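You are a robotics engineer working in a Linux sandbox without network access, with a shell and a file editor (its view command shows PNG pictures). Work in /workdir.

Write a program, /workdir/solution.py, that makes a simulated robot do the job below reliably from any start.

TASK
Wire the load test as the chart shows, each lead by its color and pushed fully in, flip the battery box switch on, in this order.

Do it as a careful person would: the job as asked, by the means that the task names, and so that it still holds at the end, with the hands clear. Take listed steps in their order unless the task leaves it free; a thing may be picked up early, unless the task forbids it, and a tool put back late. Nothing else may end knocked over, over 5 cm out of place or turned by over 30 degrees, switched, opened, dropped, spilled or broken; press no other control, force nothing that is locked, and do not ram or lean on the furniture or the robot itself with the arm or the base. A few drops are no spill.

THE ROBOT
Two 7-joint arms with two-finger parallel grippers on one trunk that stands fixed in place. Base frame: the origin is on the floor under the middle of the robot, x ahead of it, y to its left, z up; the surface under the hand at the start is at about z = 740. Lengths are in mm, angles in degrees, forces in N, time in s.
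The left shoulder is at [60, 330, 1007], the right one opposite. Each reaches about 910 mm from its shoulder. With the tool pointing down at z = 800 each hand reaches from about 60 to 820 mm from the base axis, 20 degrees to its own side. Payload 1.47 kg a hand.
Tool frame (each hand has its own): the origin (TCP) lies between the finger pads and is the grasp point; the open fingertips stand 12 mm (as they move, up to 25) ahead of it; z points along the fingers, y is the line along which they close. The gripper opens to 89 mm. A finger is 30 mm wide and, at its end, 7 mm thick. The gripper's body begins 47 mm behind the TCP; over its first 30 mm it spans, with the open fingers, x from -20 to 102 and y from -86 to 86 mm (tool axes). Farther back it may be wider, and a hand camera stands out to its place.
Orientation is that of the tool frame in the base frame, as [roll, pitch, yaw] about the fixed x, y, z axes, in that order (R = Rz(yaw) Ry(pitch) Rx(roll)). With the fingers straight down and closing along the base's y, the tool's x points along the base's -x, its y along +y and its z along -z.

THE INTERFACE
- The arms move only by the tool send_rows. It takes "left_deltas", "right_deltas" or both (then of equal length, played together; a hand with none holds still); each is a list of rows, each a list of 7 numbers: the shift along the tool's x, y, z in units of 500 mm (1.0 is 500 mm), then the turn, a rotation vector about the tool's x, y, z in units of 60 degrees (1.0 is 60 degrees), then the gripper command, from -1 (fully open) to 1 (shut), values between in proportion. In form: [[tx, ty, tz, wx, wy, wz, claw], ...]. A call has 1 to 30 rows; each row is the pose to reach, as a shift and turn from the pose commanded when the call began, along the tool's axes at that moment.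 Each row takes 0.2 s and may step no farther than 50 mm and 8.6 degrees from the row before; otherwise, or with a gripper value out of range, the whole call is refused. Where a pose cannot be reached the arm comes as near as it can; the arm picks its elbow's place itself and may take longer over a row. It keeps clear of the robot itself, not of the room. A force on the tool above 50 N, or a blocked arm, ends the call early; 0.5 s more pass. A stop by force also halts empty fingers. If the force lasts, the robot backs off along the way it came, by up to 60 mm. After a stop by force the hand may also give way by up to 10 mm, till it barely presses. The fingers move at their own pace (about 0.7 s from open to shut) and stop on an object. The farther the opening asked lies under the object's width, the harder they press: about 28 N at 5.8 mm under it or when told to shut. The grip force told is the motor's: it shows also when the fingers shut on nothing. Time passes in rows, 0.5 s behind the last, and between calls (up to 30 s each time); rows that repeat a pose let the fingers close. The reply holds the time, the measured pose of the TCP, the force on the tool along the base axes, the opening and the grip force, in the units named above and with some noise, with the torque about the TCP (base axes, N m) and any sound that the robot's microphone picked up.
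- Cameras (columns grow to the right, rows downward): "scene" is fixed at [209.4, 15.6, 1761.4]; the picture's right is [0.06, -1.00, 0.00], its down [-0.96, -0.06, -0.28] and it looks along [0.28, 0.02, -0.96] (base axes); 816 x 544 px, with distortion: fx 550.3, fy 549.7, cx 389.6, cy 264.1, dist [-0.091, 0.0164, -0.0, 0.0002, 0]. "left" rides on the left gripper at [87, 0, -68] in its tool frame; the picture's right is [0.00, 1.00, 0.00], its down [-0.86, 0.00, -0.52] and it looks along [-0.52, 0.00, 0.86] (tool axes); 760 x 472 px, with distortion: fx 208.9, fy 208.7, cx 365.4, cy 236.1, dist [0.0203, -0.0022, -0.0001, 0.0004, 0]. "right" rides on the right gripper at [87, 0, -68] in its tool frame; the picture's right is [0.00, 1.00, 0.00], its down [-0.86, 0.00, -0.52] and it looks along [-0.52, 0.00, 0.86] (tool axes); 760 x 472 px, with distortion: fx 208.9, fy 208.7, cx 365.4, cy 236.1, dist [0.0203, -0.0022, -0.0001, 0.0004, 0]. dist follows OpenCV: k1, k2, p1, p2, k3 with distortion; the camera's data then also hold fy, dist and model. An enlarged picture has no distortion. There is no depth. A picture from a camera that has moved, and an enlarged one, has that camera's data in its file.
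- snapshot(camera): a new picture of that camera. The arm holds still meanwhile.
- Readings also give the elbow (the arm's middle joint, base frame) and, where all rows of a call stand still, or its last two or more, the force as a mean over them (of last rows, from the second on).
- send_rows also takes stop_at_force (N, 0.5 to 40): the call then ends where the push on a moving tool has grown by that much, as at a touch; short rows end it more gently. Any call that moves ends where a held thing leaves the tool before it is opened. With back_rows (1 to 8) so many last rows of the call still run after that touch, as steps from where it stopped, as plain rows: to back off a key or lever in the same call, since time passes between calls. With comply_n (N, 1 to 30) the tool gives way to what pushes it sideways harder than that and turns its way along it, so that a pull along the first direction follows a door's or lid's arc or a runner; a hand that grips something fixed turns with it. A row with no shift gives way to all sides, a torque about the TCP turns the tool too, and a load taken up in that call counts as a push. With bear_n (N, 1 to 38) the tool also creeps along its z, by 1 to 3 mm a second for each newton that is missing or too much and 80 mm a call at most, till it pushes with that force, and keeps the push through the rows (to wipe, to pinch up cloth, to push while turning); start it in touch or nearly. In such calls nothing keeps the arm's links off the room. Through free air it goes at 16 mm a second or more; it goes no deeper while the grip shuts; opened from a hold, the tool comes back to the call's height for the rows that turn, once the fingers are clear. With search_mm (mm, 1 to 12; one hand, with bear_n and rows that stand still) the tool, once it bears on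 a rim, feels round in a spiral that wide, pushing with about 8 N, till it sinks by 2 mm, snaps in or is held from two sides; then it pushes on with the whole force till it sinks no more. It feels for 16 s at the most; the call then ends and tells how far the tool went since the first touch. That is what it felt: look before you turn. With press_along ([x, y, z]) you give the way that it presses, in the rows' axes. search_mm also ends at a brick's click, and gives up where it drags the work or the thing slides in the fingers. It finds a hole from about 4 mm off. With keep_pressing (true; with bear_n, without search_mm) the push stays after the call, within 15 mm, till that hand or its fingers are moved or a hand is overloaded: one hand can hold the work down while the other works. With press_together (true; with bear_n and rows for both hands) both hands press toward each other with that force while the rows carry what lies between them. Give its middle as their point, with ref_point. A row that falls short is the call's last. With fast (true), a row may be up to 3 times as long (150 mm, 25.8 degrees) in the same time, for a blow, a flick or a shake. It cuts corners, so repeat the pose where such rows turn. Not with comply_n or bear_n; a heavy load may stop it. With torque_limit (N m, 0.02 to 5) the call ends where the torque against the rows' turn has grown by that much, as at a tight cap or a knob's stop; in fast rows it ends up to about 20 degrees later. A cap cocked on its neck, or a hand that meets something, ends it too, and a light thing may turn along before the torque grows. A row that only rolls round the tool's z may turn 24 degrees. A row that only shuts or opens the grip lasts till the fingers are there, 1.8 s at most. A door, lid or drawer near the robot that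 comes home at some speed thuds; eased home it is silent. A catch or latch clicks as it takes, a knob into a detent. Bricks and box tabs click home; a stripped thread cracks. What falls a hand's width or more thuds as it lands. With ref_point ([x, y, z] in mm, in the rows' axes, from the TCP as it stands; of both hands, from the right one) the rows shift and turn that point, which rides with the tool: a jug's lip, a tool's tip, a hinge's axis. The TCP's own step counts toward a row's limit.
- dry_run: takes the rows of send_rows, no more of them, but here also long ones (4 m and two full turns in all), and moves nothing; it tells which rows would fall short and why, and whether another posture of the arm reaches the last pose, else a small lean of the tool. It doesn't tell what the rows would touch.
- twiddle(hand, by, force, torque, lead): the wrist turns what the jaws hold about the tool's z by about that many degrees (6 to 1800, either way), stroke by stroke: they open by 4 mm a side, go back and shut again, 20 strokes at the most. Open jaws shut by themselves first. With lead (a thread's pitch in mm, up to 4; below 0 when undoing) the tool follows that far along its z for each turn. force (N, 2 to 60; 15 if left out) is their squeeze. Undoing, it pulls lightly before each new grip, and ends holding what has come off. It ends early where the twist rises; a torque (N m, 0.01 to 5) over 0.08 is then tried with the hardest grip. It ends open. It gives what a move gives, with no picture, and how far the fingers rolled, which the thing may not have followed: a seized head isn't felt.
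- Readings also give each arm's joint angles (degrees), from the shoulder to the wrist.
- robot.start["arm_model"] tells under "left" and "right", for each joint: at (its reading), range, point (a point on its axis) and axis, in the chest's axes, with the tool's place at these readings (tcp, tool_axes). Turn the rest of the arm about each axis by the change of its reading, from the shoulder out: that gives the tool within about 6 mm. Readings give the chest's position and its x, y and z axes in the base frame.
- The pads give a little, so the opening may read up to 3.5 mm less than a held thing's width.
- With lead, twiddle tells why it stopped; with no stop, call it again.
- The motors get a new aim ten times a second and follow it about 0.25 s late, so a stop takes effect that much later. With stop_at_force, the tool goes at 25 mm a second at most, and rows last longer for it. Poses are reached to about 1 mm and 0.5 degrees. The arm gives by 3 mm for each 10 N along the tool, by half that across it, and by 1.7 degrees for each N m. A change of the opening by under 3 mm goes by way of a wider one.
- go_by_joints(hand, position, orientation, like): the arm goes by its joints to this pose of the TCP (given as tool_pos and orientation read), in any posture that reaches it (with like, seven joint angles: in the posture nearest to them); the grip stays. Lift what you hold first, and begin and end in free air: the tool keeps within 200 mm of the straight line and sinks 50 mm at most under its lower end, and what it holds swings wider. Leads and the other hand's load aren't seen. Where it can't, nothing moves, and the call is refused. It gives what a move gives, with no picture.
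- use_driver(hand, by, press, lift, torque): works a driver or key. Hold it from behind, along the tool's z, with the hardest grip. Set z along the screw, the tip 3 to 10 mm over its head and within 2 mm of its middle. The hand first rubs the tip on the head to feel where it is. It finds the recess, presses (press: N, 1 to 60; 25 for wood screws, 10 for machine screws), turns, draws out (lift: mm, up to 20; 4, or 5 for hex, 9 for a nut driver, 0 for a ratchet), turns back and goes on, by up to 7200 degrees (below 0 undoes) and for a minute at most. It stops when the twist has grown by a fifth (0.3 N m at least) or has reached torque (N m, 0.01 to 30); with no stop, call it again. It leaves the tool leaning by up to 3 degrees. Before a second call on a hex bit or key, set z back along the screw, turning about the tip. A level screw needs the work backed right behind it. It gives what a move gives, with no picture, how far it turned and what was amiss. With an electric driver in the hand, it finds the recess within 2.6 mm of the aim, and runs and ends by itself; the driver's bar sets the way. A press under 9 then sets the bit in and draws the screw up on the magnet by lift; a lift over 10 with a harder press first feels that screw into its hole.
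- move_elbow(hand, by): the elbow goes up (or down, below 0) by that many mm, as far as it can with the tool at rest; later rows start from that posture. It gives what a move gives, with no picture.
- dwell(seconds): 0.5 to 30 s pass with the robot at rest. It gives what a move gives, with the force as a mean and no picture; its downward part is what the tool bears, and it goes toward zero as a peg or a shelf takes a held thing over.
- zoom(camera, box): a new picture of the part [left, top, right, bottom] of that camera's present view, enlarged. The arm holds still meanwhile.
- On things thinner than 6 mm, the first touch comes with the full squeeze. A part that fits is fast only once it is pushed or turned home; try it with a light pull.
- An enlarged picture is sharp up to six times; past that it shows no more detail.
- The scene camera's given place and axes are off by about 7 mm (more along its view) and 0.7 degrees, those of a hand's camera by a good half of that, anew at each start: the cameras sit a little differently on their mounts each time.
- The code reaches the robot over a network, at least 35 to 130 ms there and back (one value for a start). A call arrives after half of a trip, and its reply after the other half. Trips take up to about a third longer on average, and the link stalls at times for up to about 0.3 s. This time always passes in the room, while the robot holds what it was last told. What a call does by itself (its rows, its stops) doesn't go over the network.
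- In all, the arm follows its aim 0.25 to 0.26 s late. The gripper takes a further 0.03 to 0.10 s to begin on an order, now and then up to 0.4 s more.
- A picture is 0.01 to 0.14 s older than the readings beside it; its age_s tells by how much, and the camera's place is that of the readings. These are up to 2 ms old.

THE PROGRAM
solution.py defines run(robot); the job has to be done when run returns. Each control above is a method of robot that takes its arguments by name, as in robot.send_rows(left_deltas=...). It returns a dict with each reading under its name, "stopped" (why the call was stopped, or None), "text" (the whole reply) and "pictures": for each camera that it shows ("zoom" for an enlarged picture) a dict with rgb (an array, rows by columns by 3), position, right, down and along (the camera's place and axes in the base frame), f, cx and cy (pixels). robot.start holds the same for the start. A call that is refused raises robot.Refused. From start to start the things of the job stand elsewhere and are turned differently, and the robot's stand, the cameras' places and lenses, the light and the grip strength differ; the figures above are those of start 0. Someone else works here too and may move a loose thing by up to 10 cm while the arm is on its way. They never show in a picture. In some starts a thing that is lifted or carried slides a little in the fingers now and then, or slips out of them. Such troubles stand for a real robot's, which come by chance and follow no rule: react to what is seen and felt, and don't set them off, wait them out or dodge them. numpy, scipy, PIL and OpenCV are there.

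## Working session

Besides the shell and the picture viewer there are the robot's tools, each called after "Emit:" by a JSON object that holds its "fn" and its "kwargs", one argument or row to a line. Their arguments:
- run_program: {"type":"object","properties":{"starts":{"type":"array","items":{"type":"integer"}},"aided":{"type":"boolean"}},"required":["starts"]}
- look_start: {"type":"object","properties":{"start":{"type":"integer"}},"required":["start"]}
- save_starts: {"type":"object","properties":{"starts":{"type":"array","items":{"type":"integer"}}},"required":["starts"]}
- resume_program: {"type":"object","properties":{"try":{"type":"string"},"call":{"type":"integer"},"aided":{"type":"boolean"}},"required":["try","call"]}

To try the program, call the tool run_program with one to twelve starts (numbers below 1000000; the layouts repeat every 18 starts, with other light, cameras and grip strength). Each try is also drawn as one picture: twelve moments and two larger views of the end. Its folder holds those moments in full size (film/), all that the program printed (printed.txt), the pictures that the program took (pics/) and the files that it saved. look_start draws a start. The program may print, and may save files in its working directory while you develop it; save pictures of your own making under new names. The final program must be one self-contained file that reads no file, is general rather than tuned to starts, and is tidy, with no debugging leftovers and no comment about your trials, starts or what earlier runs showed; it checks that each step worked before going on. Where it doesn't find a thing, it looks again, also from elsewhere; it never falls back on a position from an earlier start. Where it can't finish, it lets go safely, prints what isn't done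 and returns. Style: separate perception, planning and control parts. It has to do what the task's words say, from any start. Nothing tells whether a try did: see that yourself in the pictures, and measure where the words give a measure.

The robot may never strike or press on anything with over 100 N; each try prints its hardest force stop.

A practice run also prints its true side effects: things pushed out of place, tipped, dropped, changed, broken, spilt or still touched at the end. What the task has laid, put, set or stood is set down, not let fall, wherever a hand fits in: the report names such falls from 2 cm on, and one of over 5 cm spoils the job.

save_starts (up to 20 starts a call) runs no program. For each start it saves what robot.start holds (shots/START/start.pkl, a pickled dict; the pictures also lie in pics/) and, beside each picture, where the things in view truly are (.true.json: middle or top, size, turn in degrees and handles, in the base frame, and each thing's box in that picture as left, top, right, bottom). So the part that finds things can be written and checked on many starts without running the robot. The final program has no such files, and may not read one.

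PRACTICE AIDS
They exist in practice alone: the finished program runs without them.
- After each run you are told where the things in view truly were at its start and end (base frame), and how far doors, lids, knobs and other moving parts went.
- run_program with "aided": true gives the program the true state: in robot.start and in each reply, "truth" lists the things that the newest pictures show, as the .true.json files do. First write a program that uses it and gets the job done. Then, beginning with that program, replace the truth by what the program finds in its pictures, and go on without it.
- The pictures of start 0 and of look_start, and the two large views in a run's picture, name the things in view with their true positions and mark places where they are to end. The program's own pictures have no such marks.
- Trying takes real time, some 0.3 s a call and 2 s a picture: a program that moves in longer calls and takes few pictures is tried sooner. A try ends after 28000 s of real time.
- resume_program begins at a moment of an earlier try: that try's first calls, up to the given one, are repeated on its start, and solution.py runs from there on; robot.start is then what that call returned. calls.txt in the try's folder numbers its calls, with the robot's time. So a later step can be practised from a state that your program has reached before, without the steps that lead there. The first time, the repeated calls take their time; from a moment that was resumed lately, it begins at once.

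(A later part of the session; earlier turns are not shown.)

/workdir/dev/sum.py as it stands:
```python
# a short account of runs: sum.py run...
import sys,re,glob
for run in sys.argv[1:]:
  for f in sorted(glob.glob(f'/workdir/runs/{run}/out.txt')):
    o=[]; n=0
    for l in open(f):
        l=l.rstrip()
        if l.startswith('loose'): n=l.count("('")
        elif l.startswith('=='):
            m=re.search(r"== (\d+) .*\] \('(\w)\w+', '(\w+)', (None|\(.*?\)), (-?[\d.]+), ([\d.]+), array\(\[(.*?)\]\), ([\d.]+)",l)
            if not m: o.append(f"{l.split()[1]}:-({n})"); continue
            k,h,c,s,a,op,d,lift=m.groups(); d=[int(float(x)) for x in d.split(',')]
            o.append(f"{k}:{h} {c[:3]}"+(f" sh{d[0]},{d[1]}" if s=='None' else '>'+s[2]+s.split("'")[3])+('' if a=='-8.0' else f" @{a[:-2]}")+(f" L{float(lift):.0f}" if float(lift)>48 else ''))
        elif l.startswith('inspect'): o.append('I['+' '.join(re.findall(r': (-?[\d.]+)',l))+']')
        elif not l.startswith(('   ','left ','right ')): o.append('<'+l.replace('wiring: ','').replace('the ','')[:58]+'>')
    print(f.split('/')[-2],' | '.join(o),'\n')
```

Emit:
{"fn": "run_program", "kwargs": {
  "starts": [229302,669151,525262,75138,698821,43154,713475,515244]
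}}

```text
start 229302: the program ran to its end; ended at 865 s after 501 calls; force stops 0; side effects: none; picture: runs/028_start229302/film.png
truly, at the start (base frame, mm): black banana lead middle [394.0, 176.0, 742.0]; black rig plug middle [507.0, 169.0, 745.0], turned 73.0 degrees; black rig plug middle [492.0, 119.0, 745.0], turned 73.0 degrees; red banana lead middle [407.0, 72.0, 742.0]; red rig plug middle [519.0, 46.0, 745.0], turned 64.0 degrees; red rig plug middle [495.0, -1.0, 745.0], turned 64.0 degrees; yellow banana lead middle [430.0, 274.0, 742.0]; yellow rig plug middle [541.0, 300.0, 745.0], turned 90.0 degrees; yellow rig plug middle [541.0, 248.0, 745.0], turned 90.0 degrees; orange banana lead middle [444.0, -211.0, 742.0]; orange rig plug middle [552.0, -174.0, 745.0], turned 96.0 degrees; orange rig plug middle [557.0, -226.0, 745.0], turned 96.0 degrees; blue banana lead middle [378.0, -36.0, 742.0]; blue rig plug middle [490.0, -56.0, 745.0], turned 66.0 degrees; blue rig plug middle [469.0, -104.0, 745.0], turned 66.0 degrees; battery box switch middle [624.0, 231.0, 827.0], turned to -12.0 degrees (shut -12.0, open 12.0)
truly, at the end (base frame, mm): black banana lead middle [499.0, 107.0, 761.0]; black rig plug middle [587.0, 212.0, 782.0], turned 87.0 degrees; black rig plug middle [601.0, 2.0, 782.0], turned 90.0 degrees; red banana lead middle [490.0, 182.0, 762.0]; red rig plug middle [589.0, 252.0, 782.0], turned 87.0 degrees; red rig plug middle [601.0, 117.0, 782.0], turned 91.0 degrees; yellow banana lead middle [508.0, 14.0, 764.0]; yellow rig plug middle [601.0, -38.0, 782.0], turned 90.0 degrees; yellow rig plug middle [602.0, 77.0, 782.0], turned 90.0 degrees; orange banana lead middle [497.0, -153.0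, 763.0]; orange rig plug middle [601.0, -78.0, 782.0], turned 90.0 degrees; orange rig plug middle [600.0, -197.0, 782.0], turned 90.0 degrees; blue banana lead middle [494.0, -171.0, 762.0]; blue rig plug middle [601.0, -118.0, 782.0], turned 90.0 degrees; blue rig plug middle [600.0, -237.0, 782.0], turned 90.0 degrees; battery box switch middle [624.0, 230.0, 827.0], turned to 12.0 degrees (shut -12.0, open 12.0)
truly, parts that move: battery box switch turns from -12 (shut) to 12 (open) degrees: -12 at the start, -12 to 12 on the way, 12 at the end

start 669151: the program ran to its end; ended at 941 s after 548 calls; force stops 0; side effects: none; picture: runs/028_start669151/film.png
truly, at the start (base frame, mm): black banana lead middle [420.0, 9.0, 742.0]; black rig plug middle [533.0, 20.0, 745.0], turned 82.0 degrees; black rig plug middle [526.0, -31.0, 745.0], turned 82.0 degrees; red banana lead middle [487.0, -111.0, 742.0]; red rig plug middle [599.0, -93.0, 745.0], turned 86.0 degrees; red rig plug middle [596.0, -145.0, 745.0], turned 86.0 degrees; yellow banana lead middle [464.0, 162.0, 742.0]; yellow rig plug middle [578.0, 167.0, 745.0], turned 80.0 degrees; yellow rig plug middle [569.0, 116.0, 745.0], turned 80.0 degrees; orange banana lead middle [426.0, -363.0, 742.0]; orange rig plug middle [521.0, -304.0, 745.0], turned 113.0 degrees; orange rig plug middle [541.0, -351.0, 745.0], turned 113.0 degrees; blue banana lead middle [474.0, -226.0, 742.0]; blue rig plug middle [588.0, -211.0, 745.0], turned 84.0 degrees; blue rig plug middle [583.0, -262.0, 745.0], turned 84.0 degrees; battery box switch middle [671.0, 127.0, 827.0], turned to -12.0 degrees (shut -12.0, open 12.0)
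truly, at the end (base frame, mm): black banana lead middle [546.0, 2.0, 761.0]; black rig plug middle [636.0, 106.0, 782.0], turned 92.0 degrees; black rig plug middle [650.0, -99.0, 782.0], turned 88.0 degrees; red banana lead middle [538.0, 91.0, 764.0]; red rig plug middle [628.0, 20.0, 782.0], turned 84.0 degrees; red rig plug middle [635.0, 146.0, 782.0], turned 92.0 degrees; yellow banana lead middle [544.0, -86.0, 763.0]; yellow rig plug middle [648.0, -139.0, 782.0], turned 88.0 degrees; yellow rig plug middle [624.0, -20.0, 782.0], turned 84.0 degrees; orange banana lead middle [533.0, -231.0, 762.0]; orange rig plug middle [647.0, -179.0, 782.0], turned 88.0 degrees; orange rig plug middle [629.0, -303.0, 782.0], turned 92.0 degrees; blue banana lead middle [532.0, -275.0, 763.0]; blue rig plug middle [645.0, -219.0, 782.0], turned 88.0 degrees; blue rig plug middle [631.0, -342.0, 782.0], turned 92.0 degrees; battery box switch middle [671.0, 127.0, 827.0], turned to 12.0 degrees (shut -12.0, open 12.0)
truly, parts that move: battery box switch turns from -12 (shut) to 12 (open) degrees: -12 at the start, -12 to 12 on the way, 12 at the end

start 525262: the program ran to its end; ended at 814 s after 495 calls; force stops 0; side effects: none; picture: runs/028_start525262/film.png
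truly, at the start (base frame, mm): black banana lead middle [369.0, 96.0, 742.0]; black rig plug middle [483.0, 97.0, 745.0], turned 77.0 degrees; black rig plug middle [471.0, 46.0, 745.0], turned 77.0 degrees; red banana lead middle [402.0, -45.0, 742.0]; red rig plug middle [507.0, 0.0, 745.0], turned 100.0 degrees; red rig plug middle [516.0, -52.0, 745.0], turned 100.0 degrees; yellow banana lead middle [385.0, 208.0, 742.0]; yellow rig plug middle [499.0, 209.0, 745.0], turned 78.0 degrees; yellow rig plug middle [488.0, 159.0, 745.0], turned 78.0 degrees; orange banana lead middle [377.0, -302.0, 742.0]; orange rig plug middle [481.0, -257.0, 745.0], turned 100.0 degrees; orange rig plug middle [490.0, -308.0, 745.0], turned 100.0 degrees; blue banana lead middle [426.0, -189.0, 742.0]; blue rig plug middle [510.0, -111.0, 745.0], turned 120.0 degrees; blue rig plug middle [535.0, -157.0, 745.0], turned 120.0 degrees; battery box switch middle [623.0, 178.0, 827.0], turned to -12.0 degrees (shut -12.0, open 12.0)
truly, at the end (base frame, mm): black banana lead middle [498.0, 52.0, 762.0]; black rig plug middle [587.0, 156.0, 782.0], turned 92.0 degrees; black rig plug middle [601.0, -47.0, 782.0], turned 89.0 degrees; red banana lead middle [487.0, 124.0, 761.0]; red rig plug middle [586.0, 196.0, 782.0], turned 92.0 degrees; red rig plug middle [600.0, 70.0, 782.0], turned 92.0 degrees; yellow banana lead middle [510.0, -38.0, 765.0]; yellow rig plug middle [601.0, -87.0, 782.0], turned 89.0 degrees; yellow rig plug middle [601.0, 30.0, 782.0], turned 92.0 degrees; orange banana lead middle [494.0, -187.0, 763.0]; orange rig plug middle [601.0, -127.0, 782.0], turned 89.0 degrees; orange rig plug middle [599.0, -254.0, 782.0], turned 88.0 degrees; blue banana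 lead middle [493.0, -227.0, 762.0]; blue rig plug middle [600.0, -167.0, 782.0], turned 89.0 degrees; blue rig plug middle [598.0, -294.0, 782.0], turned 88.0 degrees; battery box switch middle [623.0, 176.0, 827.0], turned to 12.0 degrees (shut -12.0, open 12.0)
truly, parts that move: battery box switch turns from -12 (shut) to 12 (open) degrees: -12 at the start, -12 to 12 on the way, 12 at the end

start 75138: the program ran to its end; ended at 1045 s after 621 calls; force stops 0; side effects: none; picture: runs/028_start75138/film.png
truly, at the start (base frame, mm): black banana lead middle [360.0, 134.0, 742.0]; black rig plug middle [473.0, 127.0, 745.0], turned 78.0 degrees; black rig plug middle [460.0, 81.0, 745.0], turned 75.0 degrees; red banana lead middle [347.0, 8.0, 742.0]; red rig plug middle [460.0, 26.0, 745.0], turned 86.0 degrees; red rig plug middle [456.0, -26.0, 745.0], turned 86.0 degrees; yellow banana lead middle [358.0, 182.0, 744.0]; yellow rig plug middle [441.0, 257.0, 745.0], turned 122.0 degrees; yellow rig plug middle [467.0, 215.0, 745.0], turned 119.0 degrees; orange banana lead middle [343.0, -252.0, 742.0]; orange rig plug middle [446.0, -203.0, 745.0], turned 102.0 degrees; orange rig plug middle [457.0, -254.0, 745.0], turned 102.0 degrees; blue banana lead middle [329.0, -114.0, 742.0]; blue rig plug middle [443.0, -105.0, 745.0], turned 81.0 degrees; blue rig plug middle [435.0, -156.0, 745.0], turned 81.0 degrees; battery box switch middle [548.0, 228.0, 827.0], turned to -12.0 degrees (shut -12.0, open 12.0)
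truly, at the end (base frame, mm): black banana lead middle [438.0, 109.0, 761.0]; black rig plug middle [512.0, 209.0, 782.0], turned 89.0 degrees; black rig plug middle [551.0, 3.0, 782.0], turned 88.0 degrees; red banana lead middle [435.0, 154.0, 763.0]; red rig plug middle [513.0, 249.0, 782.0], turned 89.0 degrees; red rig plug middle [550.0, 118.0, 782.0], turned 90.0 degrees; yellow banana lead middle [520.0, -4.0, 769.0]; yellow rig plug middle [551.0, -37.0, 782.0], turned -92.0 degrees; yellow rig plug middle [550.0, 78.0, 782.0], turned -90.0 degrees; orange banana lead middle [441.0, -144.0, 762.0]; orange rig plug middle [550.0, -77.0, 782.0], turned 89.0 degrees; orange rig plug middle [542.0, -203.0, 782.0], turned 96.0 degrees; blue banana lead middle [442.0, -180.0, 762.0]; blue rig plug middle [549.0, -117.0, 782.0], turned 89.0 degrees; blue rig plug middle [547.0, -243.0, 782.0], turned 96.0 degrees; battery box switch middle [548.0, 227.0, 827.0], turned to 12.0 degrees (shut -12.0, open 12.0)
truly, parts that move: battery box switch turns from -12 (shut) to 12 (open) degrees: -12 at the start, -12 to 12 on the way, 12 at the end

start 698821: the program ran to its end; ended at 2312 s after 1535 calls; force stops 1, the hardest at 50 N; side effects: none; picture: runs/028_start698821/film.png
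truly, at the start (base frame, mm): black banana lead middle [299.0, 212.0, 742.0]; black rig plug middle [410.0, 185.0, 745.0], turned 63.0 degrees; black rig plug middle [386.0, 139.0, 745.0], turned 63.0 degrees; red banana lead middle [325.0, 93.0, 742.0]; red rig plug middle [438.0, 78.0, 745.0], turned 69.0 degrees; red rig plug middle [419.0, 29.0, 745.0], turned 69.0 degrees; yellow banana lead middle [276.0, 304.0, 742.0]; yellow rig plug middle [390.0, 313.0, 745.0], turned 81.0 degrees; yellow rig plug middle [382.0, 262.0, 745.0], turned 81.0 degrees; orange banana lead middle [316.0, -200.0, 742.0]; orange rig plug middle [422.0, -158.0, 745.0], turned 98.0 degrees; orange rig plug middle [430.0, -209.0, 745.0], turned 98.0 degrees; blue banana lead middle [291.0, -102.0, 742.0]; blue rig plug middle [385.0, -36.0, 745.0], turned 112.0 degrees; blue rig plug middle [404.0, -84.0, 745.0], turned 112.0 degrees; battery box switch middle [499.0, 280.0, 827.0], turned to -12.0 degrees (shut -12.0, open 12.0)
truly, at the end (base frame, mm): black banana lead middle [381.0, 139.0, 762.0]; black rig plug middle [466.0, 254.0, 782.0], turned 98.0 degrees; black rig plug middle [485.0, 45.0, 782.0], turned 97.0 degrees; red banana lead middle [381.0, 203.0, 763.0]; red rig plug middle [461.0, 294.0, 782.0], turned 98.0 degrees; red rig plug middle [501.0, 170.0, 782.0], turned 90.0 degrees; yellow banana lead middle [240.0, 354.0, 742.0]; yellow rig plug middle [359.0, 316.0, 746.0], turned 65.0 degrees; yellow rig plug middle [305.0, 273.0, 745.0], turned 62.0 degrees; orange banana lead middle [385.0, -92.0, 763.0]; orange rig plug middle [495.0, -34.0, 782.0], turned 97.0 degrees; orange rig plug middle [490.0, -146.0, 782.0], turned 81.0 degrees; blue banana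 lead middle [388.0, -109.0, 762.0]; blue rig plug middle [499.0, -74.0, 782.0], turned 97.0 degrees; blue rig plug middle [483.0, -185.0, 782.0], turned 80.0 degrees; battery box switch middle [499.0, 280.0, 827.0], turned to -12.0 degrees (shut -12.0, open 12.0)
truly, parts that move: battery box switch turns from -12 (shut) to 12 (open) degrees: -12 at the start, -12 to -12 on the way, -12 at the end

start 43154: the program ran to its end; ended at 1170 s after 671 calls; force stops 0; side effects: none; picture: runs/028_start43154/film.png
truly, at the start (base frame, mm): black banana lead middle [500.0, 101.0, 742.0]; black rig plug middle [614.0, 89.0, 745.0], turned 71.0 degrees; black rig plug middle [597.0, 40.0, 745.0], turned 71.0 degrees; red banana lead middle [498.0, -11.0, 742.0]; red rig plug middle [612.0, -5.0, 745.0], turned 80.0 degrees; red rig plug middle [603.0, -56.0, 745.0], turned 80.0 degrees; yellow banana lead middle [480.0, 211.0, 742.0]; yellow rig plug middle [590.0, 241.0, 745.0], turned 92.0 degrees; yellow rig plug middle [592.0, 189.0, 745.0], turned 92.0 degrees; orange banana lead middle [426.0, -296.0, 743.0]; orange rig plug middle [502.0, -211.0, 746.0], turned 127.0 degrees; orange rig plug middle [532.0, -253.0, 745.0], turned 125.0 degrees; blue banana lead middle [505.0, -202.0, 742.0]; blue rig plug middle [605.0, -148.0, 745.0], turned 105.0 degrees; blue rig plug middle [619.0, -198.0, 745.0], turned 105.0 degrees; battery box switch middle [727.0, 173.0, 827.0], turned to -12.0 degrees (shut -12.0, open 12.0)
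truly, at the end (base frame, mm): black banana lead middle [599.0, 50.0, 762.0]; black rig plug middle [692.0, 151.0, 782.0], turned 93.0 degrees; black rig plug middle [702.0, -49.0, 782.0], turned 90.0 degrees; red banana lead middle [589.0, 122.0, 762.0]; red rig plug middle [690.0, 191.0, 782.0], turned 93.0 degrees; red rig plug middle [701.0, 67.0, 782.0], turned 91.0 degrees; yellow banana lead middle [611.0, -40.0, 765.0]; yellow rig plug middle [702.0, -89.0, 782.0], turned 90.0 degrees; yellow rig plug middle [702.0, 27.0, 782.0], turned 91.0 degrees; orange banana lead middle [591.0, -185.0, 762.0]; orange rig plug middle [702.0, -129.0, 782.0], turned 90.0 degrees; orange rig plug middle [694.0, -247.0, 782.0], turned 89.0 degrees; blue banana lead middle [591.0, -224.0, 763.0]; blue rig plug middle [702.0, -169.0, 782.0], turned 89.0 degrees; blue rig plug middle [693.0, -287.0, 782.0], turned 89.0 degrees; battery box switch middle [727.0, 172.0, 827.0], turned to 12.0 degrees (shut -12.0, open 12.0)
truly, parts that move: battery box switch turns from -12 (shut) to 12 (open) degrees: -12 at the start, -12 to 12 on the way, 12 at the end

start 713475: the program ran to its end; ended at 889 s after 514 calls; force stops 0; side effects: none; picture: runs/028_start713475/film.png
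truly, at the start (base frame, mm): black banana lead middle [498.0, 122.0, 742.0]; black rig plug middle [601.0, 171.0, 745.0], turned 102.0 degrees; black rig plug middle [612.0, 120.0, 745.0], turned 102.0 degrees; red banana lead middle [525.0, 5.0, 742.0]; red rig plug middle [629.0, 53.0, 745.0], turned 102.0 degrees; red rig plug middle [639.0, 2.0, 745.0], turned 102.0 degrees; yellow banana lead middle [456.0, 242.0, 742.0]; yellow rig plug middle [569.0, 257.0, 745.0], turned 85.0 degrees; yellow rig plug middle [564.0, 206.0, 745.0], turned 85.0 degrees; orange banana lead middle [418.0, -121.0, 743.0]; orange rig plug middle [529.0, -160.0, 746.0], turned 59.0 degrees; orange rig plug middle [491.0, -205.0, 746.0], turned 57.0 degrees; blue banana lead middle [516.0, -156.0, 742.0]; blue rig plug middle [620.0, -109.0, 745.0], turned 101.0 degrees; blue rig plug middle [630.0, -160.0, 745.0], turned 101.0 degrees; battery box switch middle [715.0, 231.0, 827.0], turned to -12.0 degrees (shut -12.0, open 12.0)
truly, at the end (base frame, mm): black banana lead middle [596.0, 104.0, 759.0]; black rig plug middle [677.0, 214.0, 782.0], turned 84.0 degrees; black rig plug middle [701.0, 2.0, 782.0], turned 90.0 degrees; red banana lead middle [635.0, 202.0, 768.0]; red rig plug middle [700.0, 118.0, 782.0], turned -90.0 degrees; red rig plug middle [681.0, 254.0, 782.0], turned -96.0 degrees; yellow banana lead middle [608.0, 12.0, 764.0]; yellow rig plug middle [701.0, -38.0, 782.0], turned 90.0 degrees; yellow rig plug middle [700.0, 78.0, 782.0], turned 90.0 degrees; orange banana lead middle [590.0, -154.0, 763.0]; orange rig plug middle [701.0, -78.0, 782.0], turned 90.0 degrees; orange rig plug middle [685.0, -204.0, 782.0], turned 94.0 degrees; blue banana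 lead middle [589.0, -172.0, 763.0]; blue rig plug middle [701.0, -118.0, 782.0], turned 90.0 degrees; blue rig plug middle [687.0, -244.0, 782.0], turned 94.0 degrees; battery box switch middle [714.0, 230.0, 827.0], turned to 12.0 degrees (shut -12.0, open 12.0)
truly, parts that move: battery box switch turns from -12 (shut) to 12 (open) degrees: -12 at the start, -12 to 12 on the way, 12 at the end

start 515244: the program ran to its end; ended at 1023 s after 584 calls; force stops 0; side effects: none; picture: runs/028_start515244/film.png
truly, at the start (base frame, mm): black banana lead middle [467.0, 80.0, 742.0]; black rig plug middle [573.0, 121.0, 745.0], turned 98.0 degrees; black rig plug middle [580.0, 70.0, 745.0], turned 98.0 degrees; red banana lead middle [478.0, -37.0, 742.0]; red rig plug middle [579.0, 18.0, 745.0], turned 106.0 degrees; red rig plug middle [593.0, -32.0, 745.0], turned 106.0 degrees; yellow banana lead middle [482.0, 264.0, 742.0]; yellow rig plug middle [596.0, 270.0, 745.0], turned 80.0 degrees; yellow rig plug middle [587.0, 219.0, 745.0], turned 80.0 degrees; orange banana lead middle [496.0, -167.0, 742.0]; orange rig plug middle [608.0, -159.0, 745.0], turned 87.0 degrees; orange rig plug middle [602.0, -209.0, 745.0], turned 81.0 degrees; blue banana lead middle [472.0, -104.0, 743.0]; blue rig plug middle [581.0, -69.0, 745.0], turned 97.0 degrees; blue rig plug middle [585.0, -119.0, 745.0], turned 91.0 degrees; battery box switch middle [712.0, 227.0, 827.0], turned to -12.0 degrees (shut -12.0, open 12.0)
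truly, at the end (base frame, mm): black banana lead middle [578.0, 111.0, 760.0]; black rig plug middle [675.0, 209.0, 782.0], turned 86.0 degrees; black rig plug middle [672.0, 5.0, 782.0], turned 88.0 degrees; red banana lead middle [601.0, 185.0, 769.0]; red rig plug middle [702.0, 118.0, 782.0], turned 90.0 degrees; red rig plug middle [677.0, 249.0, 782.0], turned 86.0 degrees; yellow banana lead middle [596.0, 20.0, 768.0]; yellow rig plug middle [671.0, -34.0, 782.0], turned 88.0 degrees; yellow rig plug middle [702.0, 78.0, 782.0], turned 90.0 degrees; orange banana lead middle [571.0, -139.0, 762.0]; orange rig plug middle [669.0, -75.0, 782.0], turned 88.0 degrees; orange rig plug middle [684.0, -199.0, 782.0], turned 85.0 degrees; blue banana lead middle [568.0, -176.0, 762.0]; blue rig plug middle [668.0, -115.0, 782.0], turned 88.0 degrees; blue rig plug middle [681.0, -239.0, 782.0], turned 85.0 degrees; battery box switch middle [712.0, 226.0, 827.0], turned to 12.0 degrees (shut -12.0, open 12.0)
truly, parts that move: battery box switch turns from -12 (shut) to 12 (open) degrees: -12 at the start, -12 to 12 on the way, 12 at the end
```

```bash
cd /workdir; cat dev/s.sh; sh dev/s.sh '028_*' | cut -c1-220 | head -150
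```

```text
python /workdir/dev/sum.py "$@" | sed 's/I\[[^]]*\]/I/g; s/hand was stopped: stopped in row//g; s/<Done[^>]*>/DONE/; s/ | /|/g; s/<real [^>]*>//' | cut -c1-1300 | grep .
028_start229302 0:l red sh-93,40|1:l bla>b-|2:r bla>cIN-|3:l yel sh-132,0|4:l red>b+|5:r red>aIN|6:r blu sh-61,24|7:r ora>cOUT+|8:r ora>l+|9:r blu>l-|10:l blu>cOUT-|11:l yel>aOUT|12:l yel>cIN+ L48|I|DONE| 
028_start43154 0:r red sh-102,16|1:l bla sh-135,40|2:l yel sh-66,8|3:l red>b+|4:l red>aIN|5:r bla>cIN-|6:l bla>b-|7:l yel>aOUT|8:l yel sh-72,-56|9:r yel>cIN+|10:r blu sh-15,56|11:r blu sh-21,-72|12:r ora sh-55,-48 @-59|1
028_start515244 0:l red sh-35,-16|1:l yel sh-102,16|2:l bla>cIN-|3:l bla>b-|4:l red>aIN|5:l red>b+ L48|6:l yel>aOUT|7:l yel>cIN+ L48|8:r ora sh-91,112 @-43|9:r blu sh-107,-16|10:r blu sh19,32|11:r ora>l+|12:l ora>cOUT+ @
028_start525262 0:l bla sh-97,16|1:l yel sh-94,24|2:l red>b+|3:r red>aIN|4:l bla>b-|5:r bla>cIN-|6:l yel>aOUT|7:l yel>cIN+|8:r ora sh-71,-24|9:r blu>l-|10:r blu>cOUT-|11:r ora>cOUT+|12:r ora>l+|I|DONE| 
028_start669151 0:r red sh-106,8|1:l bla>b-|2:r bla>cIN-|3:l yel sh-124,24|4:r red>aIN|5:r red>b+ L48|6:r blu sh-143,16|7:r blu sh-131,-32|8:r ora>cOUT+|9:r blu sh-35,-64 @-43|10:r ora>l+|11:r blu>cOUT-|12:r blu>l-|13:r 
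028_start698821 0:l red sh-145,56|1:l red sh-98,0|2:r ora sh-112,-24|3:l bla>b-|4:l bla>cIN-|5:r blu>l-|6:l blu>cOUT-|7:l yel sh-89,16|<left hand can't reach that far>|I|8:l red>b+ @-14|<left  2 (left hand): force>|I|9:l
028_start713475 0:l red sh-150,-32|1:l red sh-103,-40|2:l bla>b-|3:r bla>cIN-|4:l yel>aOUT|5:l yel>cIN+|6:r blu sh-28,56|7:r blu sh-66,-64|8:r ora>cOUT+|9:r ora>l+|10:l red>aIN|11:l red>b+ L48|12:r blu>l-|13:r blu>cOUT-|
028_start75138 0:r blu sh-99,16|1:l bla sh-98,144 @-43|2:l yel sh-119,-72 @4|3:l red>b+|4:r red>aIN|5:r blu sh-46,24|6:r ora>cOUT+|7:r blu sh-4,-80 @16|8:r ora>l+|9:r blu>cOUT-|10:r blu>l-|11:l bla>b-|12:l bla>cIN-|13:l 
```

```bash
cd /workdir && cat src/21_plan.py
```

```text
@dataclass(eq=False)
class Grasp:
    """A hold on a plug, or on the cable behind it; along tells where, from the plug's middle."""
    plug: Plug
    along: float
    place: np.ndarray
    yaw: float
    opening: float
    tilt: float
    roll: float = 0.0

    @property
    def on_cable(self):
        return self.along < PLUG_TAIL

    @property
    def pose(self):
        axes = tool_axes(self.yaw, self.tilt, self.roll)
        place = self.place - axes[:, 2] * (FINGER_REACH - 4.0)
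        return place + UP * max(0.0, TABLE - lowest_point((place, axes))), axes

    @property
    def held(self):
        """The plug as it lies once the fingers have shut: they turn it their way."""
        if self.on_cable:
            return self.plug
        centre = self.place - self.along * heading(self.yaw, self.plug.pitch)
        return Plug(self.plug.colour, centre, self.yaw, self.plug.pitch)

    def carrying(self, goal, roll=0.0):
        """The tool's pose that brings the plug to a goal."""
        place, axes = self.pose
        turned = tool_axes(self.yaw + goal.yaw - self.held.yaw, self.tilt, roll)
        return goal.centre + turned @ axes.T @ (place - self.held.centre), turned


@dataclass
class Move:
    """A plug goes into a socket or, with none named, to a better place on the table."""
    hand: str
    grasp: Grasp
    goal: Plug
    socket: tuple
    posture: np.ndarray     # the arm's joints as it hovers over the plug
    back: float             # how far the plug is first drawn back, from under another lead
    lift: float             # how high the fingertips then go

    @property
    def roll(self):
        return TOOL_ROLL.get(self.socket, 0.0)

    @property
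    def begins_in_hole(self):
        return self.socket is not None and norm(self.grasp.plug.centre - self.goal.centre) < PIN_LENGTH + 4


def lowest_point(pose):
    """The height of the lower corner of the fingertips."""
    place, axes = pose
    return place[2] + FINGER_REACH * axes[2, 2] - FINGER_WIDTH / 2 * abs(axes[2, 0])


def gripper_points(pose, opening):
    """Points on the underside of the gripper and of its camera."""
    flanks = [(x, side * (opening / 2 + out), FINGER_REACH - rise) for x in (-17, 0, 17) for side in (-1, 0, 1)
              for out, rise in ((8, 0), (18, 42), (36, 54), (54, 68), (60, 90))]
    camera = [(x, y, -50) for x in (70, 110) for y in (-22, 22)]
    return pose[0] + np.array(flanks + camera) @ pose[1].T


def seated_plug(boxes, colour, socket, out=0.0):
    """The plug as it sits in a socket, or this far out of it."""
    box = boxes[socket[0]]
    return Plug(colour, box.socket(socket[1]) - box.inward * (PLUG_FRONT + out), box.yaw)


def distance_to_patch(points, place, yaw, half_length, half_width):
    """How far each point lies from a rectangle, as seen from above."""
    offsets = points - place
    along, across = np.abs(offsets @ heading(yaw)) - half_length, np.abs(offsets @ heading(yaw + 90)) - half_width
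    return np.hypot(along.clip(0), across.clip(0)) + np.maximum(along, across).clip(None, 0)


def beside_way(points, start, end, half_width):
    """The points that lie beside the straight way between two places, as seen from above."""
    way = end - start
    return points[distance_to_patch(points, start + way / 2, yaw_of(way), norm(way[:2]) / 2, half_width) < 0]


def passes_over(cloud, start, end):
    """Whether a plug that goes from start to end has to pass over a lead."""
    return np.any(beside_way(cloud, start, end, 2.0)[:, 2] < TABLE + 2 * PLUG_RADIUS)


def height_to_clear(obstacles, places, half_width):
    """How high over the table one must be to pass over all that lies on the way through some places."""
    return 8 + max(beside_way(obstacles, start, end, half_width)[:, 2].max(initial=TABLE) - TABLE
                   for start, end in zip(places, places[1:]))


class Planner:
    """Chooses the next move, so that no lead comes to lie on a plug that is still to be taken."""

    def __init__(self, boxes, relief, loose, wired, posture_for, history):
        self.boxes, self.relief, self.loose, self.wired = boxes, relief, loose, wired
        self.posture_for, self.history = posture_for, history
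        self.clouds = {colour: relief.cloud(colour) for colour in CHART}
        for plug in loose + [seated_plug(boxes, COLOUR_OF[socket], socket) for socket in wired]:
            along = np.arange(PLUG_TAIL, PIN_TIP + 1, 2)
            flank = np.outer(np.where(along > PLUG_FRONT, 2, np.interp(along, *PLUG_PROFILE)), heading(plug.yaw + 90))
            self.clouds[plug.colour] = np.concatenate([self.clouds[plug.colour], plug.at(along) + flank,
                                                       plug.at(along) - flank])
        self.loops = {colour: self._loop(colour) for colour in CHART}
        self.tracks = {plug: relief.trace(plug, 190) for plug in loose}
        self.covers = {plug: self._covers(plug) for plug in loose}
        self.grasps = {plug: self._grasps(plug) for plug in loose}

    # -- What lies in the way

    def _loop(self, colour):
        """The line that a lead will take once both its plugs are in."""
        left, right = (seated_plug(self.boxes, colour, socket) for socket in CHART[colour])
        part = np.linspace(0, 1, 40)[:, None]
        weights = np.hstack([(1 - part) ** 3, 3 * part * (1 - part) ** 2, 3 * part ** 2 * (1 - part), part ** 3])
        for bulge in range(60, 260, 4):
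            bow = weights @ [left.at(PLUG_TAIL), left.at(PLUG_TAIL - bulge),
                             right.at(PLUG_TAIL - bulge), right.at(PLUG_TAIL)]
            if norm(np.diff(bow, axis=0)).sum() > CABLE_LENGTH - 12:
                break
        return np.float32([point[:2] for point in (left.at(PLUG_FRONT), *bow, right.at(PLUG_FRONT))])

    def _covers(self, plug):
        """The other leads that lie on a plug's cable, each with the step of the track at which it first does."""
        covers = {}
        for step in self.relief.breaks(plug.colour, self.tracks[plug]):
            gap, colour = min((norm((cloud - self.tracks[plug][step][0])[:, :2]).min(initial=99), colour)
                              for colour, cloud in self.clouds.items() if colour != plug.colour)
            if gap < 3:
                covers.setdefault(colour, step)
        return covers

    def _other_ends(self, plug):
        """The plug at the other end of the lead, as a list that is empty where it doesn't show."""
        return ([other for other in self.loose if other.colour == plug.colour and other is not plug]
                + [seated_plug(self.boxes, plug.colour, socket) for socket in self.wired & set(CHART[plug.colour])])

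    def clearance(self, colour, plug):
        """By how much a lead, once wired, would leave a plug free; below 0 it lies round it or too close."""
        return min(-cv2.pointPolygonTest(self.loops[colour], tuple(plug.at(along)[:2]), True) - gap
                   for along, gap in ((-20.0, 19), (0.0, 19), (PIN_TIP, 0)))

    def sweeps(self, colour, plug):
        """Whether a lead would pass over a plug on the way to its sockets."""
        hull = cv2.convexHull(np.float32(np.concatenate([self.loops[colour], self.clouds[colour][:, :2]])))
        return cv2.pointPolygonTest(hull, tuple(plug.centre[:2]), False) > 0

    def obstacles(self, plug, own_length=40.0):
        """Points on all leads, but for this plug and so much of the cable behind it."""
        own = np.array([*plug.at(np.arange(PLUG_TAIL - 8, PIN_TIP, 3))]
                       + [place for place, _ in self.tracks[plug][:int(own_length / TRACK_STEP)]])
        cloud = self.clouds[plug.colour]
        rest = cloud[norm(cloud[:, None, :2] - own[None, :, :2]).min(axis=1) > 9.5]
        return np.concatenate([rest, [[0.0, 0.0, TABLE]]] + [self.clouds[c] for c in CHART if c != plug.colour])

    def has_headroom(self, pose, opening):
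        """Whether the gripper stays clear of the boxes and of the other things on the table."""
        points = gripper_points(pose, opening)
        if np.any(self.relief.at(self.relief.clutter, points) & (points[:, 2] < TABLE + CLUTTER_HEIGHT)):
            return False
        return all(distance_to_patch(points, box.middle + 50 * box.inward, box.yaw, 50, BOX_WIDTH[name] / 2).min() > 4
                   for name, box in self.boxes.items())

    def is_safe(self, spot):
        """Whether a plug that is laid there is well away from the table's edge and from other things."""
        return spot.centre[0] >= self.relief.edge + EDGE_MARGIN and self.relief.at(self.relief.room, spot.centre) >= 55

    # -- Holds

    def _grasps(self, plug):
        """The holds for which the fingers have room, the best first.

        A plug that points far to one side may be taken askew, which spares the wrist some of the turn."""
        tilt = TOOL_TILT + np.clip(plug.pitch, -8, 0)
        holds = [Grasp(plug, along, plug.at(along), plug.yaw, opening, tilt)
                 for along in np.arange(-23.0, 18.0, 3) for opening in (18.0, 14.5)]
        holds += [Grasp(plug, -8.0, plug.at(-8.0), plug.yaw - np.sign(plug.yaw) * skew, 18 + 0.55 * skew, tilt)
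                  for skew in (12.0, 24.0) if abs(plug.yaw) > 35]
        holds += [Grasp(plug, PLUG_TAIL - TRACK_STEP * (index + 1), place, wrap(2 * yaw) / 2, 11.0, 0.0)
                  for index, (place, yaw) in enumerate(self.tracks[plug]) if index >= 3 and index % 2]
        rated, obstacles = [], self.obstacles(plug)
        for hold in holds:
            if hold.on_cable:
                obstacles = self.obstacles(plug, PLUG_TAIL - hold.along + 36)
            rise = (obstacles[:, 2] - hold.place[2]).clip(0)
            free = distance_to_patch(obstacles - np.outer(rise, -hold.pose[1][:, 2]), hold.place, hold.yaw,
                                     FINGER_WIDTH / 2, hold.opening / 2 + 7 + 0.12 * rise)
            free = free[obstacles[:, 2] > min(hold.place[2] - 13, TABLE + 20) - 0.1].min(initial=99)
            if free > 1.0 and self.has_headroom(hold.pose, hold.opening) and self.history.allows(hold):
                skew = abs(wrap(hold.held.yaw - plug.yaw))
                rated.append((0.25 * abs(hold.along + 8) - min(free, 4) - 0.6 * (hold.opening > 15) + skew / 2, hold))
        return [hold for _, hold in sorted(rated, key=lambda pair: pair[0])]

    def firm_grasps(self, plug):
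        """The holds that leave the pin's end of the plug free and will stand the push."""
        return [hold for hold in self.grasps[plug] if -14 <= hold.along <= -5 and plug.centre[2] < TABLE + 10]

    # -- The order of the work

    def pairs(self, colour):
        """The loose plugs of a lead that may go in next, each with its socket, the best first.

        A plug should neither pass over its twin nor drag it along, nor should the legs end up crossed."""
        plugs = sorted((plug for plug in self.loose if plug.colour == colour), key=lambda plug: -plug.at(-40.0)[1])
        seats = {socket: seated_plug(self.boxes, colour, socket)
                 for socket in CHART[colour] if socket not in self.wired}
        rated = []
        for (rank, plug), (place, socket) in product(enumerate(plugs), enumerate(seats)):
            cost = norm(seats[socket].centre - plug.centre) / 1000
            for twin in plugs[:rank] + plugs[rank + 1:]:
                passes = (1 - 2 * rank) * (seats[socket].centre[1] - twin.centre[1]) < 25
                drag = norm(seats[socket].at(PLUG_TAIL) - twin.at(PLUG_TAIL)) - (CABLE_LENGTH - 65)
                cost += 20 * passes + 1.5 * (rank != place) + max(drag, 0) / 12
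            rated.append((cost, plug, socket))
        rated.sort(key=lambda choice: choice[0])
        return [(plug, socket) for cost, plug, socket in rated if cost < rated[0][0] + 3]

    def orders(self):
        """The best order of the leads for each lead that could come next, the best first."""
        colours = [colour for colour in CHART if self.pairs(colour)]
        harm = {(colour, plug): 1.0 if self.clearance(colour, plug) < 0 else 0.6 * self.sweeps(colour, plug)
                for colour in colours for plug in self.loose}
        start = {colour: 2.5 * (not self.firm_grasps(self.pairs(colour)[0][0]))
                 + 1.2 * sum(not self.firm_grasps(plug) for plug in self.loose if plug.colour == colour)
                 - 5 * any(socket in self.wired for socket in CHART[colour]) for colour in colours}

        def cost(order):
            harms = [[harm[colour, plug] for colour in order[:order.index(plug.colour)]] for plug in self.loose]
            buried = any(colour in order for plug in self.loose if plug.colour == order[0]
                         for colour in self.covers[plug])
            return start[order[0]] + 4 * buried + sum(0.7 * max(each, default=0) + 0.3 * sum(each) for each in harms)

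        best = {}
        for order in sorted(permutations(colours), key=cost) if colours else ():
            best.setdefault(order[0], order)
        return list(best.values())

    # -- Moves

    def _doable(self, grasp, goal, lift, socket=None, back=0.0):
        """The move, once for each hand that can do it, the handier first."""
        lean = (grasp.place[1] + goal.centre[1]) / 2 + 2 * wrap(grasp.yaw)
        taking, leaving = grasp.pose, grasp.carrying(goal, TOOL_ROLL.get(socket, 0.0))
        for hand in sorted(SIDE, key=lambda name: -SIDE[name] * lean):
            posture = self.posture_for(hand, [raised(taking, HOVER), taking, (leaving[0] + 12 * goal.axis, leaving[1])])
            if posture is not None:
                yield Move(hand, grasp, goal, socket, posture, back, float(lift))

    def insertions(self, plug, socket):
        goal, obstacles = seated_plug(self.boxes, plug.colour, socket), self.obstacles(plug, 190)
        above = obstacles[(distance_to_patch(obstacles, plug.at(PIN_TIP - 7), plug.yaw, 14, 5) < 0)
                          & (obstacles[:, 2] > plug.at(PIN_TIP)[2] + 2)]
        back = float(np.max((plug.at(PIN_TIP + 9) - above) @ plug.axis, initial=0.0))
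        for grasp in self.firm_grasps(plug):
            lift = max(height_to_clear(obstacles, [grasp.place, goal.at(-GATE), goal.at(-PIN_LENGTH)], 19),
                       height_to_clear(obstacles, [plug.at(PIN_TIP), goal.at(PIN_TIP - GATE)], 6) - 4)
            yield from self._doable(grasp, goal, np.clip(lift, SOCKET_HEIGHT, 60), socket, back)

    def _spots(self, plug, earlier):
        """Free places for a plug, with a cost for each; the loops of the earlier leads should miss them.

        A plug springs back a little when it is let go, so a wide berth is worth a longer way.
        Far to the side of its twin, it would swing round."""
        obstacles, ends = self.obstacles(plug, 190)[::3], self._other_ends(plug)
        twins = [end for end in ends if end in self.loose]
        done = [colour for colour in CHART if all(socket in self.wired for socket in CHART[colour])]
        face = min(box.middle[0] for box in self.boxes.values())
        yaw = float(np.clip(plug.yaw, -30, 30))
        ahead, aside = heading(yaw), heading(yaw + 90)
        for x, y in product(np.arange(self.relief.edge + EDGE_MARGIN, face - 70, 8),
                            plug.centre[1] + np.arange(-160, 161, 8)):
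            spot = Plug(plug.colour, np.array([x, y, TABLE + PLUG_RADIUS]), yaw)
            berth = min([self.clearance(colour, spot) for colour in earlier], default=99)
            if (berth < 4 or not self.is_safe(spot)
                    or any(norm(end.at(PLUG_TAIL) - spot.at(PLUG_TAIL)) > CABLE_LENGTH - 90 for end in ends)
                    or any((spot.centre - twin.centre) @ aside * np.sign((plug.centre - twin.centre) @ aside) < 36
                           for twin in twins)):
                continue
            free, way = distance_to_patch(obstacles, spot.centre, yaw, 28, 16).min(), spot.centre - plug.centre
            if free > 4 and norm(way[:2]) > 20:
                yield (abs(way @ ahead) + 1.5 * abs(way @ aside) + 3 * max(0, 20 - free) + 4 * max(0, 22 - berth)
                       + 3 * sum(max(0, abs(end.centre[1] - y) - 150) for end in ends)
                       + 120 * any(self.clearance(colour, spot) < 0 for colour in done)), spot

    def shifts(self, plug, earlier=()):
        """Moves that lay a plug where it can be taken later; it doesn't pass over a lead that lies on its own."""
        obstacles = self.obstacles(plug, 190)
        over = obstacles[distance_to_patch(obstacles, plug.at(-10.0), plug.yaw, 37, 3) < 0]
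        pinned = np.sum(over[:, 2] > plug.centre[2] + 3) > 2
        spots = [spot for _, spot in sorted(self._spots(plug, earlier), key=lambda pair: pair[0])]
        for grasp in self.grasps[plug]:
            stays_low = pinned or grasp.on_cable
            goals = self._drags(grasp, spots) if grasp.on_cable else (spot for spot in spots if not any(
                passes_over(self.clouds[colour], plug.centre, spot.centre) for colour in self.covers[plug]))
            tries = 0
            for goal in goals:
                end = grasp.carrying(goal)
                lift = height_to_clear(obstacles, [grasp.place, end[0] + end[1][:, 2] * FINGER_REACH], 19)
                too_high = stays_low and lift > 15 + grasp.place[2] - plug.centre[2]
                if too_high or not self.has_headroom(end, grasp.opening):
                    continue
                yield from self._doable(grasp, goal, lift if stays_low else max(lift, 18.0))
                tries += 1
                if tries > 5:
                    break

    def _drags(self, grasp, spots):
        """The spots to which a plug can be drawn by its cable, without the rest of it coming taut."""
        plug, slack = grasp.plug, CABLE_LENGTH - (PLUG_TAIL - grasp.along) - 45
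        backward, spread = yaw_of(grasp.place - plug.centre), 100 if grasp.along > -70 else 35
        for spot in spots:
            shift = spot.centre - plug.centre
            if norm(shift) > 25 and abs(wrap(yaw_of(shift) - backward)) < spread and all(
                    norm(grasp.place + shift - end.at(PLUG_TAIL)) < slack for end in self._other_ends(plug)):
                yield Plug(plug.colour, spot.centre, plug.yaw)

    def _pulls(self, plug):
        """Holds on a plug's cable, each with a shift, its height, and a cost for where the plug would end."""
        fixed = [end.at(PLUG_TAIL) for end in self._other_ends(plug) if end not in self.loose]
        holds, obstacles = [hold for hold in self.grasps[plug] if hold.on_cable], self.obstacles(plug, 190)
        reluctance = 10 * self.history.shifts[plug.colour] + 50 * bool(self.firm_grasps(plug))
        for grasp, yaw, reach in product(holds, range(0, 360, 20), range(50, 211, 40)):
            length, place = PLUG_TAIL - grasp.along, grasp.place + reach * heading(yaw)
            toward = plug.at(PLUG_TAIL) - place
            if (norm(toward) > length + 25 and self.relief.at(self.relief.room, place) > 20
                    and all(norm(place - tail) < CABLE_LENGTH - length - 45 for tail in fixed)):
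                drawn = place + heading(yaw_of(toward)) * (length - PLUG_TAIL)
                free = distance_to_patch(obstacles, drawn, yaw_of(toward), 28, 16).min()
                lift = height_to_clear(obstacles, [grasp.place, place], 19)
                cost = 3 * max(0, 15 - free) + max(0, abs(yaw_of(toward)) - 45) / 2 + (reach + length) / 20 + 2 * lift
                yield cost + reluctance, grasp, reach * heading(yaw), lift

    def tugs(self):
        """Moves that draw a plug out of a heap by its cable, where no surer way is left."""
        pulls = [pull for plug in self.loose for pull in self._pulls(plug)]
        for _, grasp, shift, lift in sorted(pulls, key=lambda pull: pull[0]):
            goal = replace(grasp.plug, centre=grasp.plug.centre + shift)
            if lift <= 60 and self.has_headroom(grasp.carrying(goal), grasp.opening):
                yield from self._doable(grasp, goal, lift)

    def untwists(self):
        """Moves that part two leads that are wound round each other: the upper plug goes back over the lower."""
        for upper, lower in permutations(self.loose, 2):
            if lower.colour not in self.covers[upper] or upper.colour not in self.covers[lower]:
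                continue
            *free_part, (pivot, _) = self.tracks[upper][:self.covers[upper][lower.colour] + 1]
            crossing = self.tracks[lower][self.covers[lower][upper.colour]][0]
            on_top = any(norm((place - crossing)[:2]) <= 9 for place, _ in free_part)
            if not on_top or self.history.shifts[upper.colour] >= 5:
                continue
            line = self.tracks[lower][:self.covers[lower][upper.colour]]
            line += [(lower.at(along), lower.yaw) for along in np.arange(PLUG_TAIL, 150, TRACK_STEP)]
            obstacles = self.obstacles(upper, 190)
            for offset, part in product((26, 23, 20, 34, 75), (0.92, 0.8, 0.65)):
                place, yaw = min(line, key=lambda step: abs(norm(step[0] - pivot) - part * norm(upper.centre - pivot)))
                aside = heading(yaw + 90) * np.sign((place - upper.centre) @ heading(yaw + 90))
                spot = Plug(upper.colour, np.array([*(place + offset * aside)[:2], TABLE + PLUG_RADIUS]), yaw)
                for grasp in self.grasps[upper] if self.is_safe(spot) else ():
                    free = distance_to_patch(obstacles, spot.at(grasp.along), yaw, 16, grasp.opening / 2 + 7).min()
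                    if free > 1 and not grasp.on_cable and self.has_headroom(grasp.carrying(spot), grasp.opening):
                        yield from self._doable(grasp, spot, 36.0)

    def fetches(self):
        """Moves that draw in a lead whose second plug doesn't show, as when it hangs over the table's edge."""
        for colour, sockets in CHART.items():
            if len(self.wired & set(sockets)) != 1 or any(plug.colour == colour for plug in self.loose):
                continue
            side = -1 if sockets[0] in self.wired else 1
            first = seated_plug(self.boxes, colour, sockets[side > 0])
            self.tracks[first] = self.relief.trace(first, CABLE_LENGTH - 40)
            holds = [hold for hold in self._grasps(first)
                     if hold.along < -150 and self.relief.at(self.relief.room, hold.place) > 22]
            for grasp, turn in product(sorted(holds, key=lambda hold: hold.along), (-70 * side, 70 * side, -35 * side)):
                place = first.at(-125.0) - np.sign(turn) * 110 * heading(first.yaw + 90)
                centre = place + turn_matrix(UP * turn) @ (first.centre - grasp.place)
                goal = Plug(colour, np.array([*centre[:2], first.centre[2]]), first.yaw + turn)
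                if self.history.shifts[colour] < 12 and norm((place - grasp.place)[:2]) > 50 \
                        and self.has_headroom(grasp.carrying(goal), grasp.opening):
                    lift = height_to_clear(self.obstacles(first, CABLE_LENGTH), [grasp.place, place], 19)
                    yield from self._doable(grasp, goal, max(lift, 25.0))

    def pushes(self, plug, socket):
        """Moves that push a plug home whose pin is in its hole."""
        for along in (-9.0, -13.0):
            grasp = Grasp(plug, along, plug.at(along), plug.yaw, 22.0, TOOL_TILT, TOOL_ROLL.get(socket, 0.0))
            if self.history.allows(grasp, 3.0):
                yield from self._doable(grasp, seated_plug(self.boxes, plug.colour, socket), SOCKET_HEIGHT, socket)

    def last_pushes(self, proud):
        """Moves for the plugs that have snapped in but still stand out a little."""
        for socket, plug in proud.items():
            if self.history.pushes[socket] < 4:
                yield from self.pushes(plug, socket)

    def moves(self, half_in):
        """All moves that lead on, the best first; half_in tells which sockets have a plug that isn't home."""
        for socket, plug in half_in.items():
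            yield from self.pushes(plug, socket)
        if not self.wired:
            yield from self.untwists()
        yield from self.fetches()
        orders = self.orders()
        for careful in (True, False):
            for order in orders:
                first = order[0]
                in_the_way = [plug for plug in self.loose if plug.colour != first and self.clearance(first, plug) < 0]
                for plug in in_the_way if careful else ():
                    if self.history.shifts[plug.colour] < 4:
                        yield from self.shifts(plug, order[:order.index(plug.colour)])
                for plug, socket in self.pairs(first):
                    yield from self.insertions(plug, socket)
                for plug, _ in self.pairs(first):
                    if not careful or self.history.shifts[first] < 6:
                        yield from self.shifts(plug)
        yield from self.tugs()


class History:
    """What has been tried, so that a hold that failed isn't tried over and over."""

    def __init__(self):
        self.failed = []
        self.shifts, self.pushes = dict.fromkeys(CHART, 0), dict.fromkeys(COLOUR_OF, 0)
        self.rounds = self.blanks = 0

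    def begin(self, move):
        self.failed.append(move.grasp)
        if move.begins_in_hole:
            self.pushes[move.socket] += 1

    def finish(self, move):
        self.failed.remove(move.grasp)
        self.shifts[move.goal.colour] += move.socket is None

    def allows(self, grasp, nearness=7.0):
        nearness, skew = (20.0, 180.0) if grasp.on_cable else (nearness, 7.0)
        return sum(norm(grasp.plug.centre - other.plug.centre) < 5 and abs(grasp.along - other.along) < nearness
                   and abs(wrap(grasp.yaw - other.yaw)) < skew for other in self.failed) < 2
```

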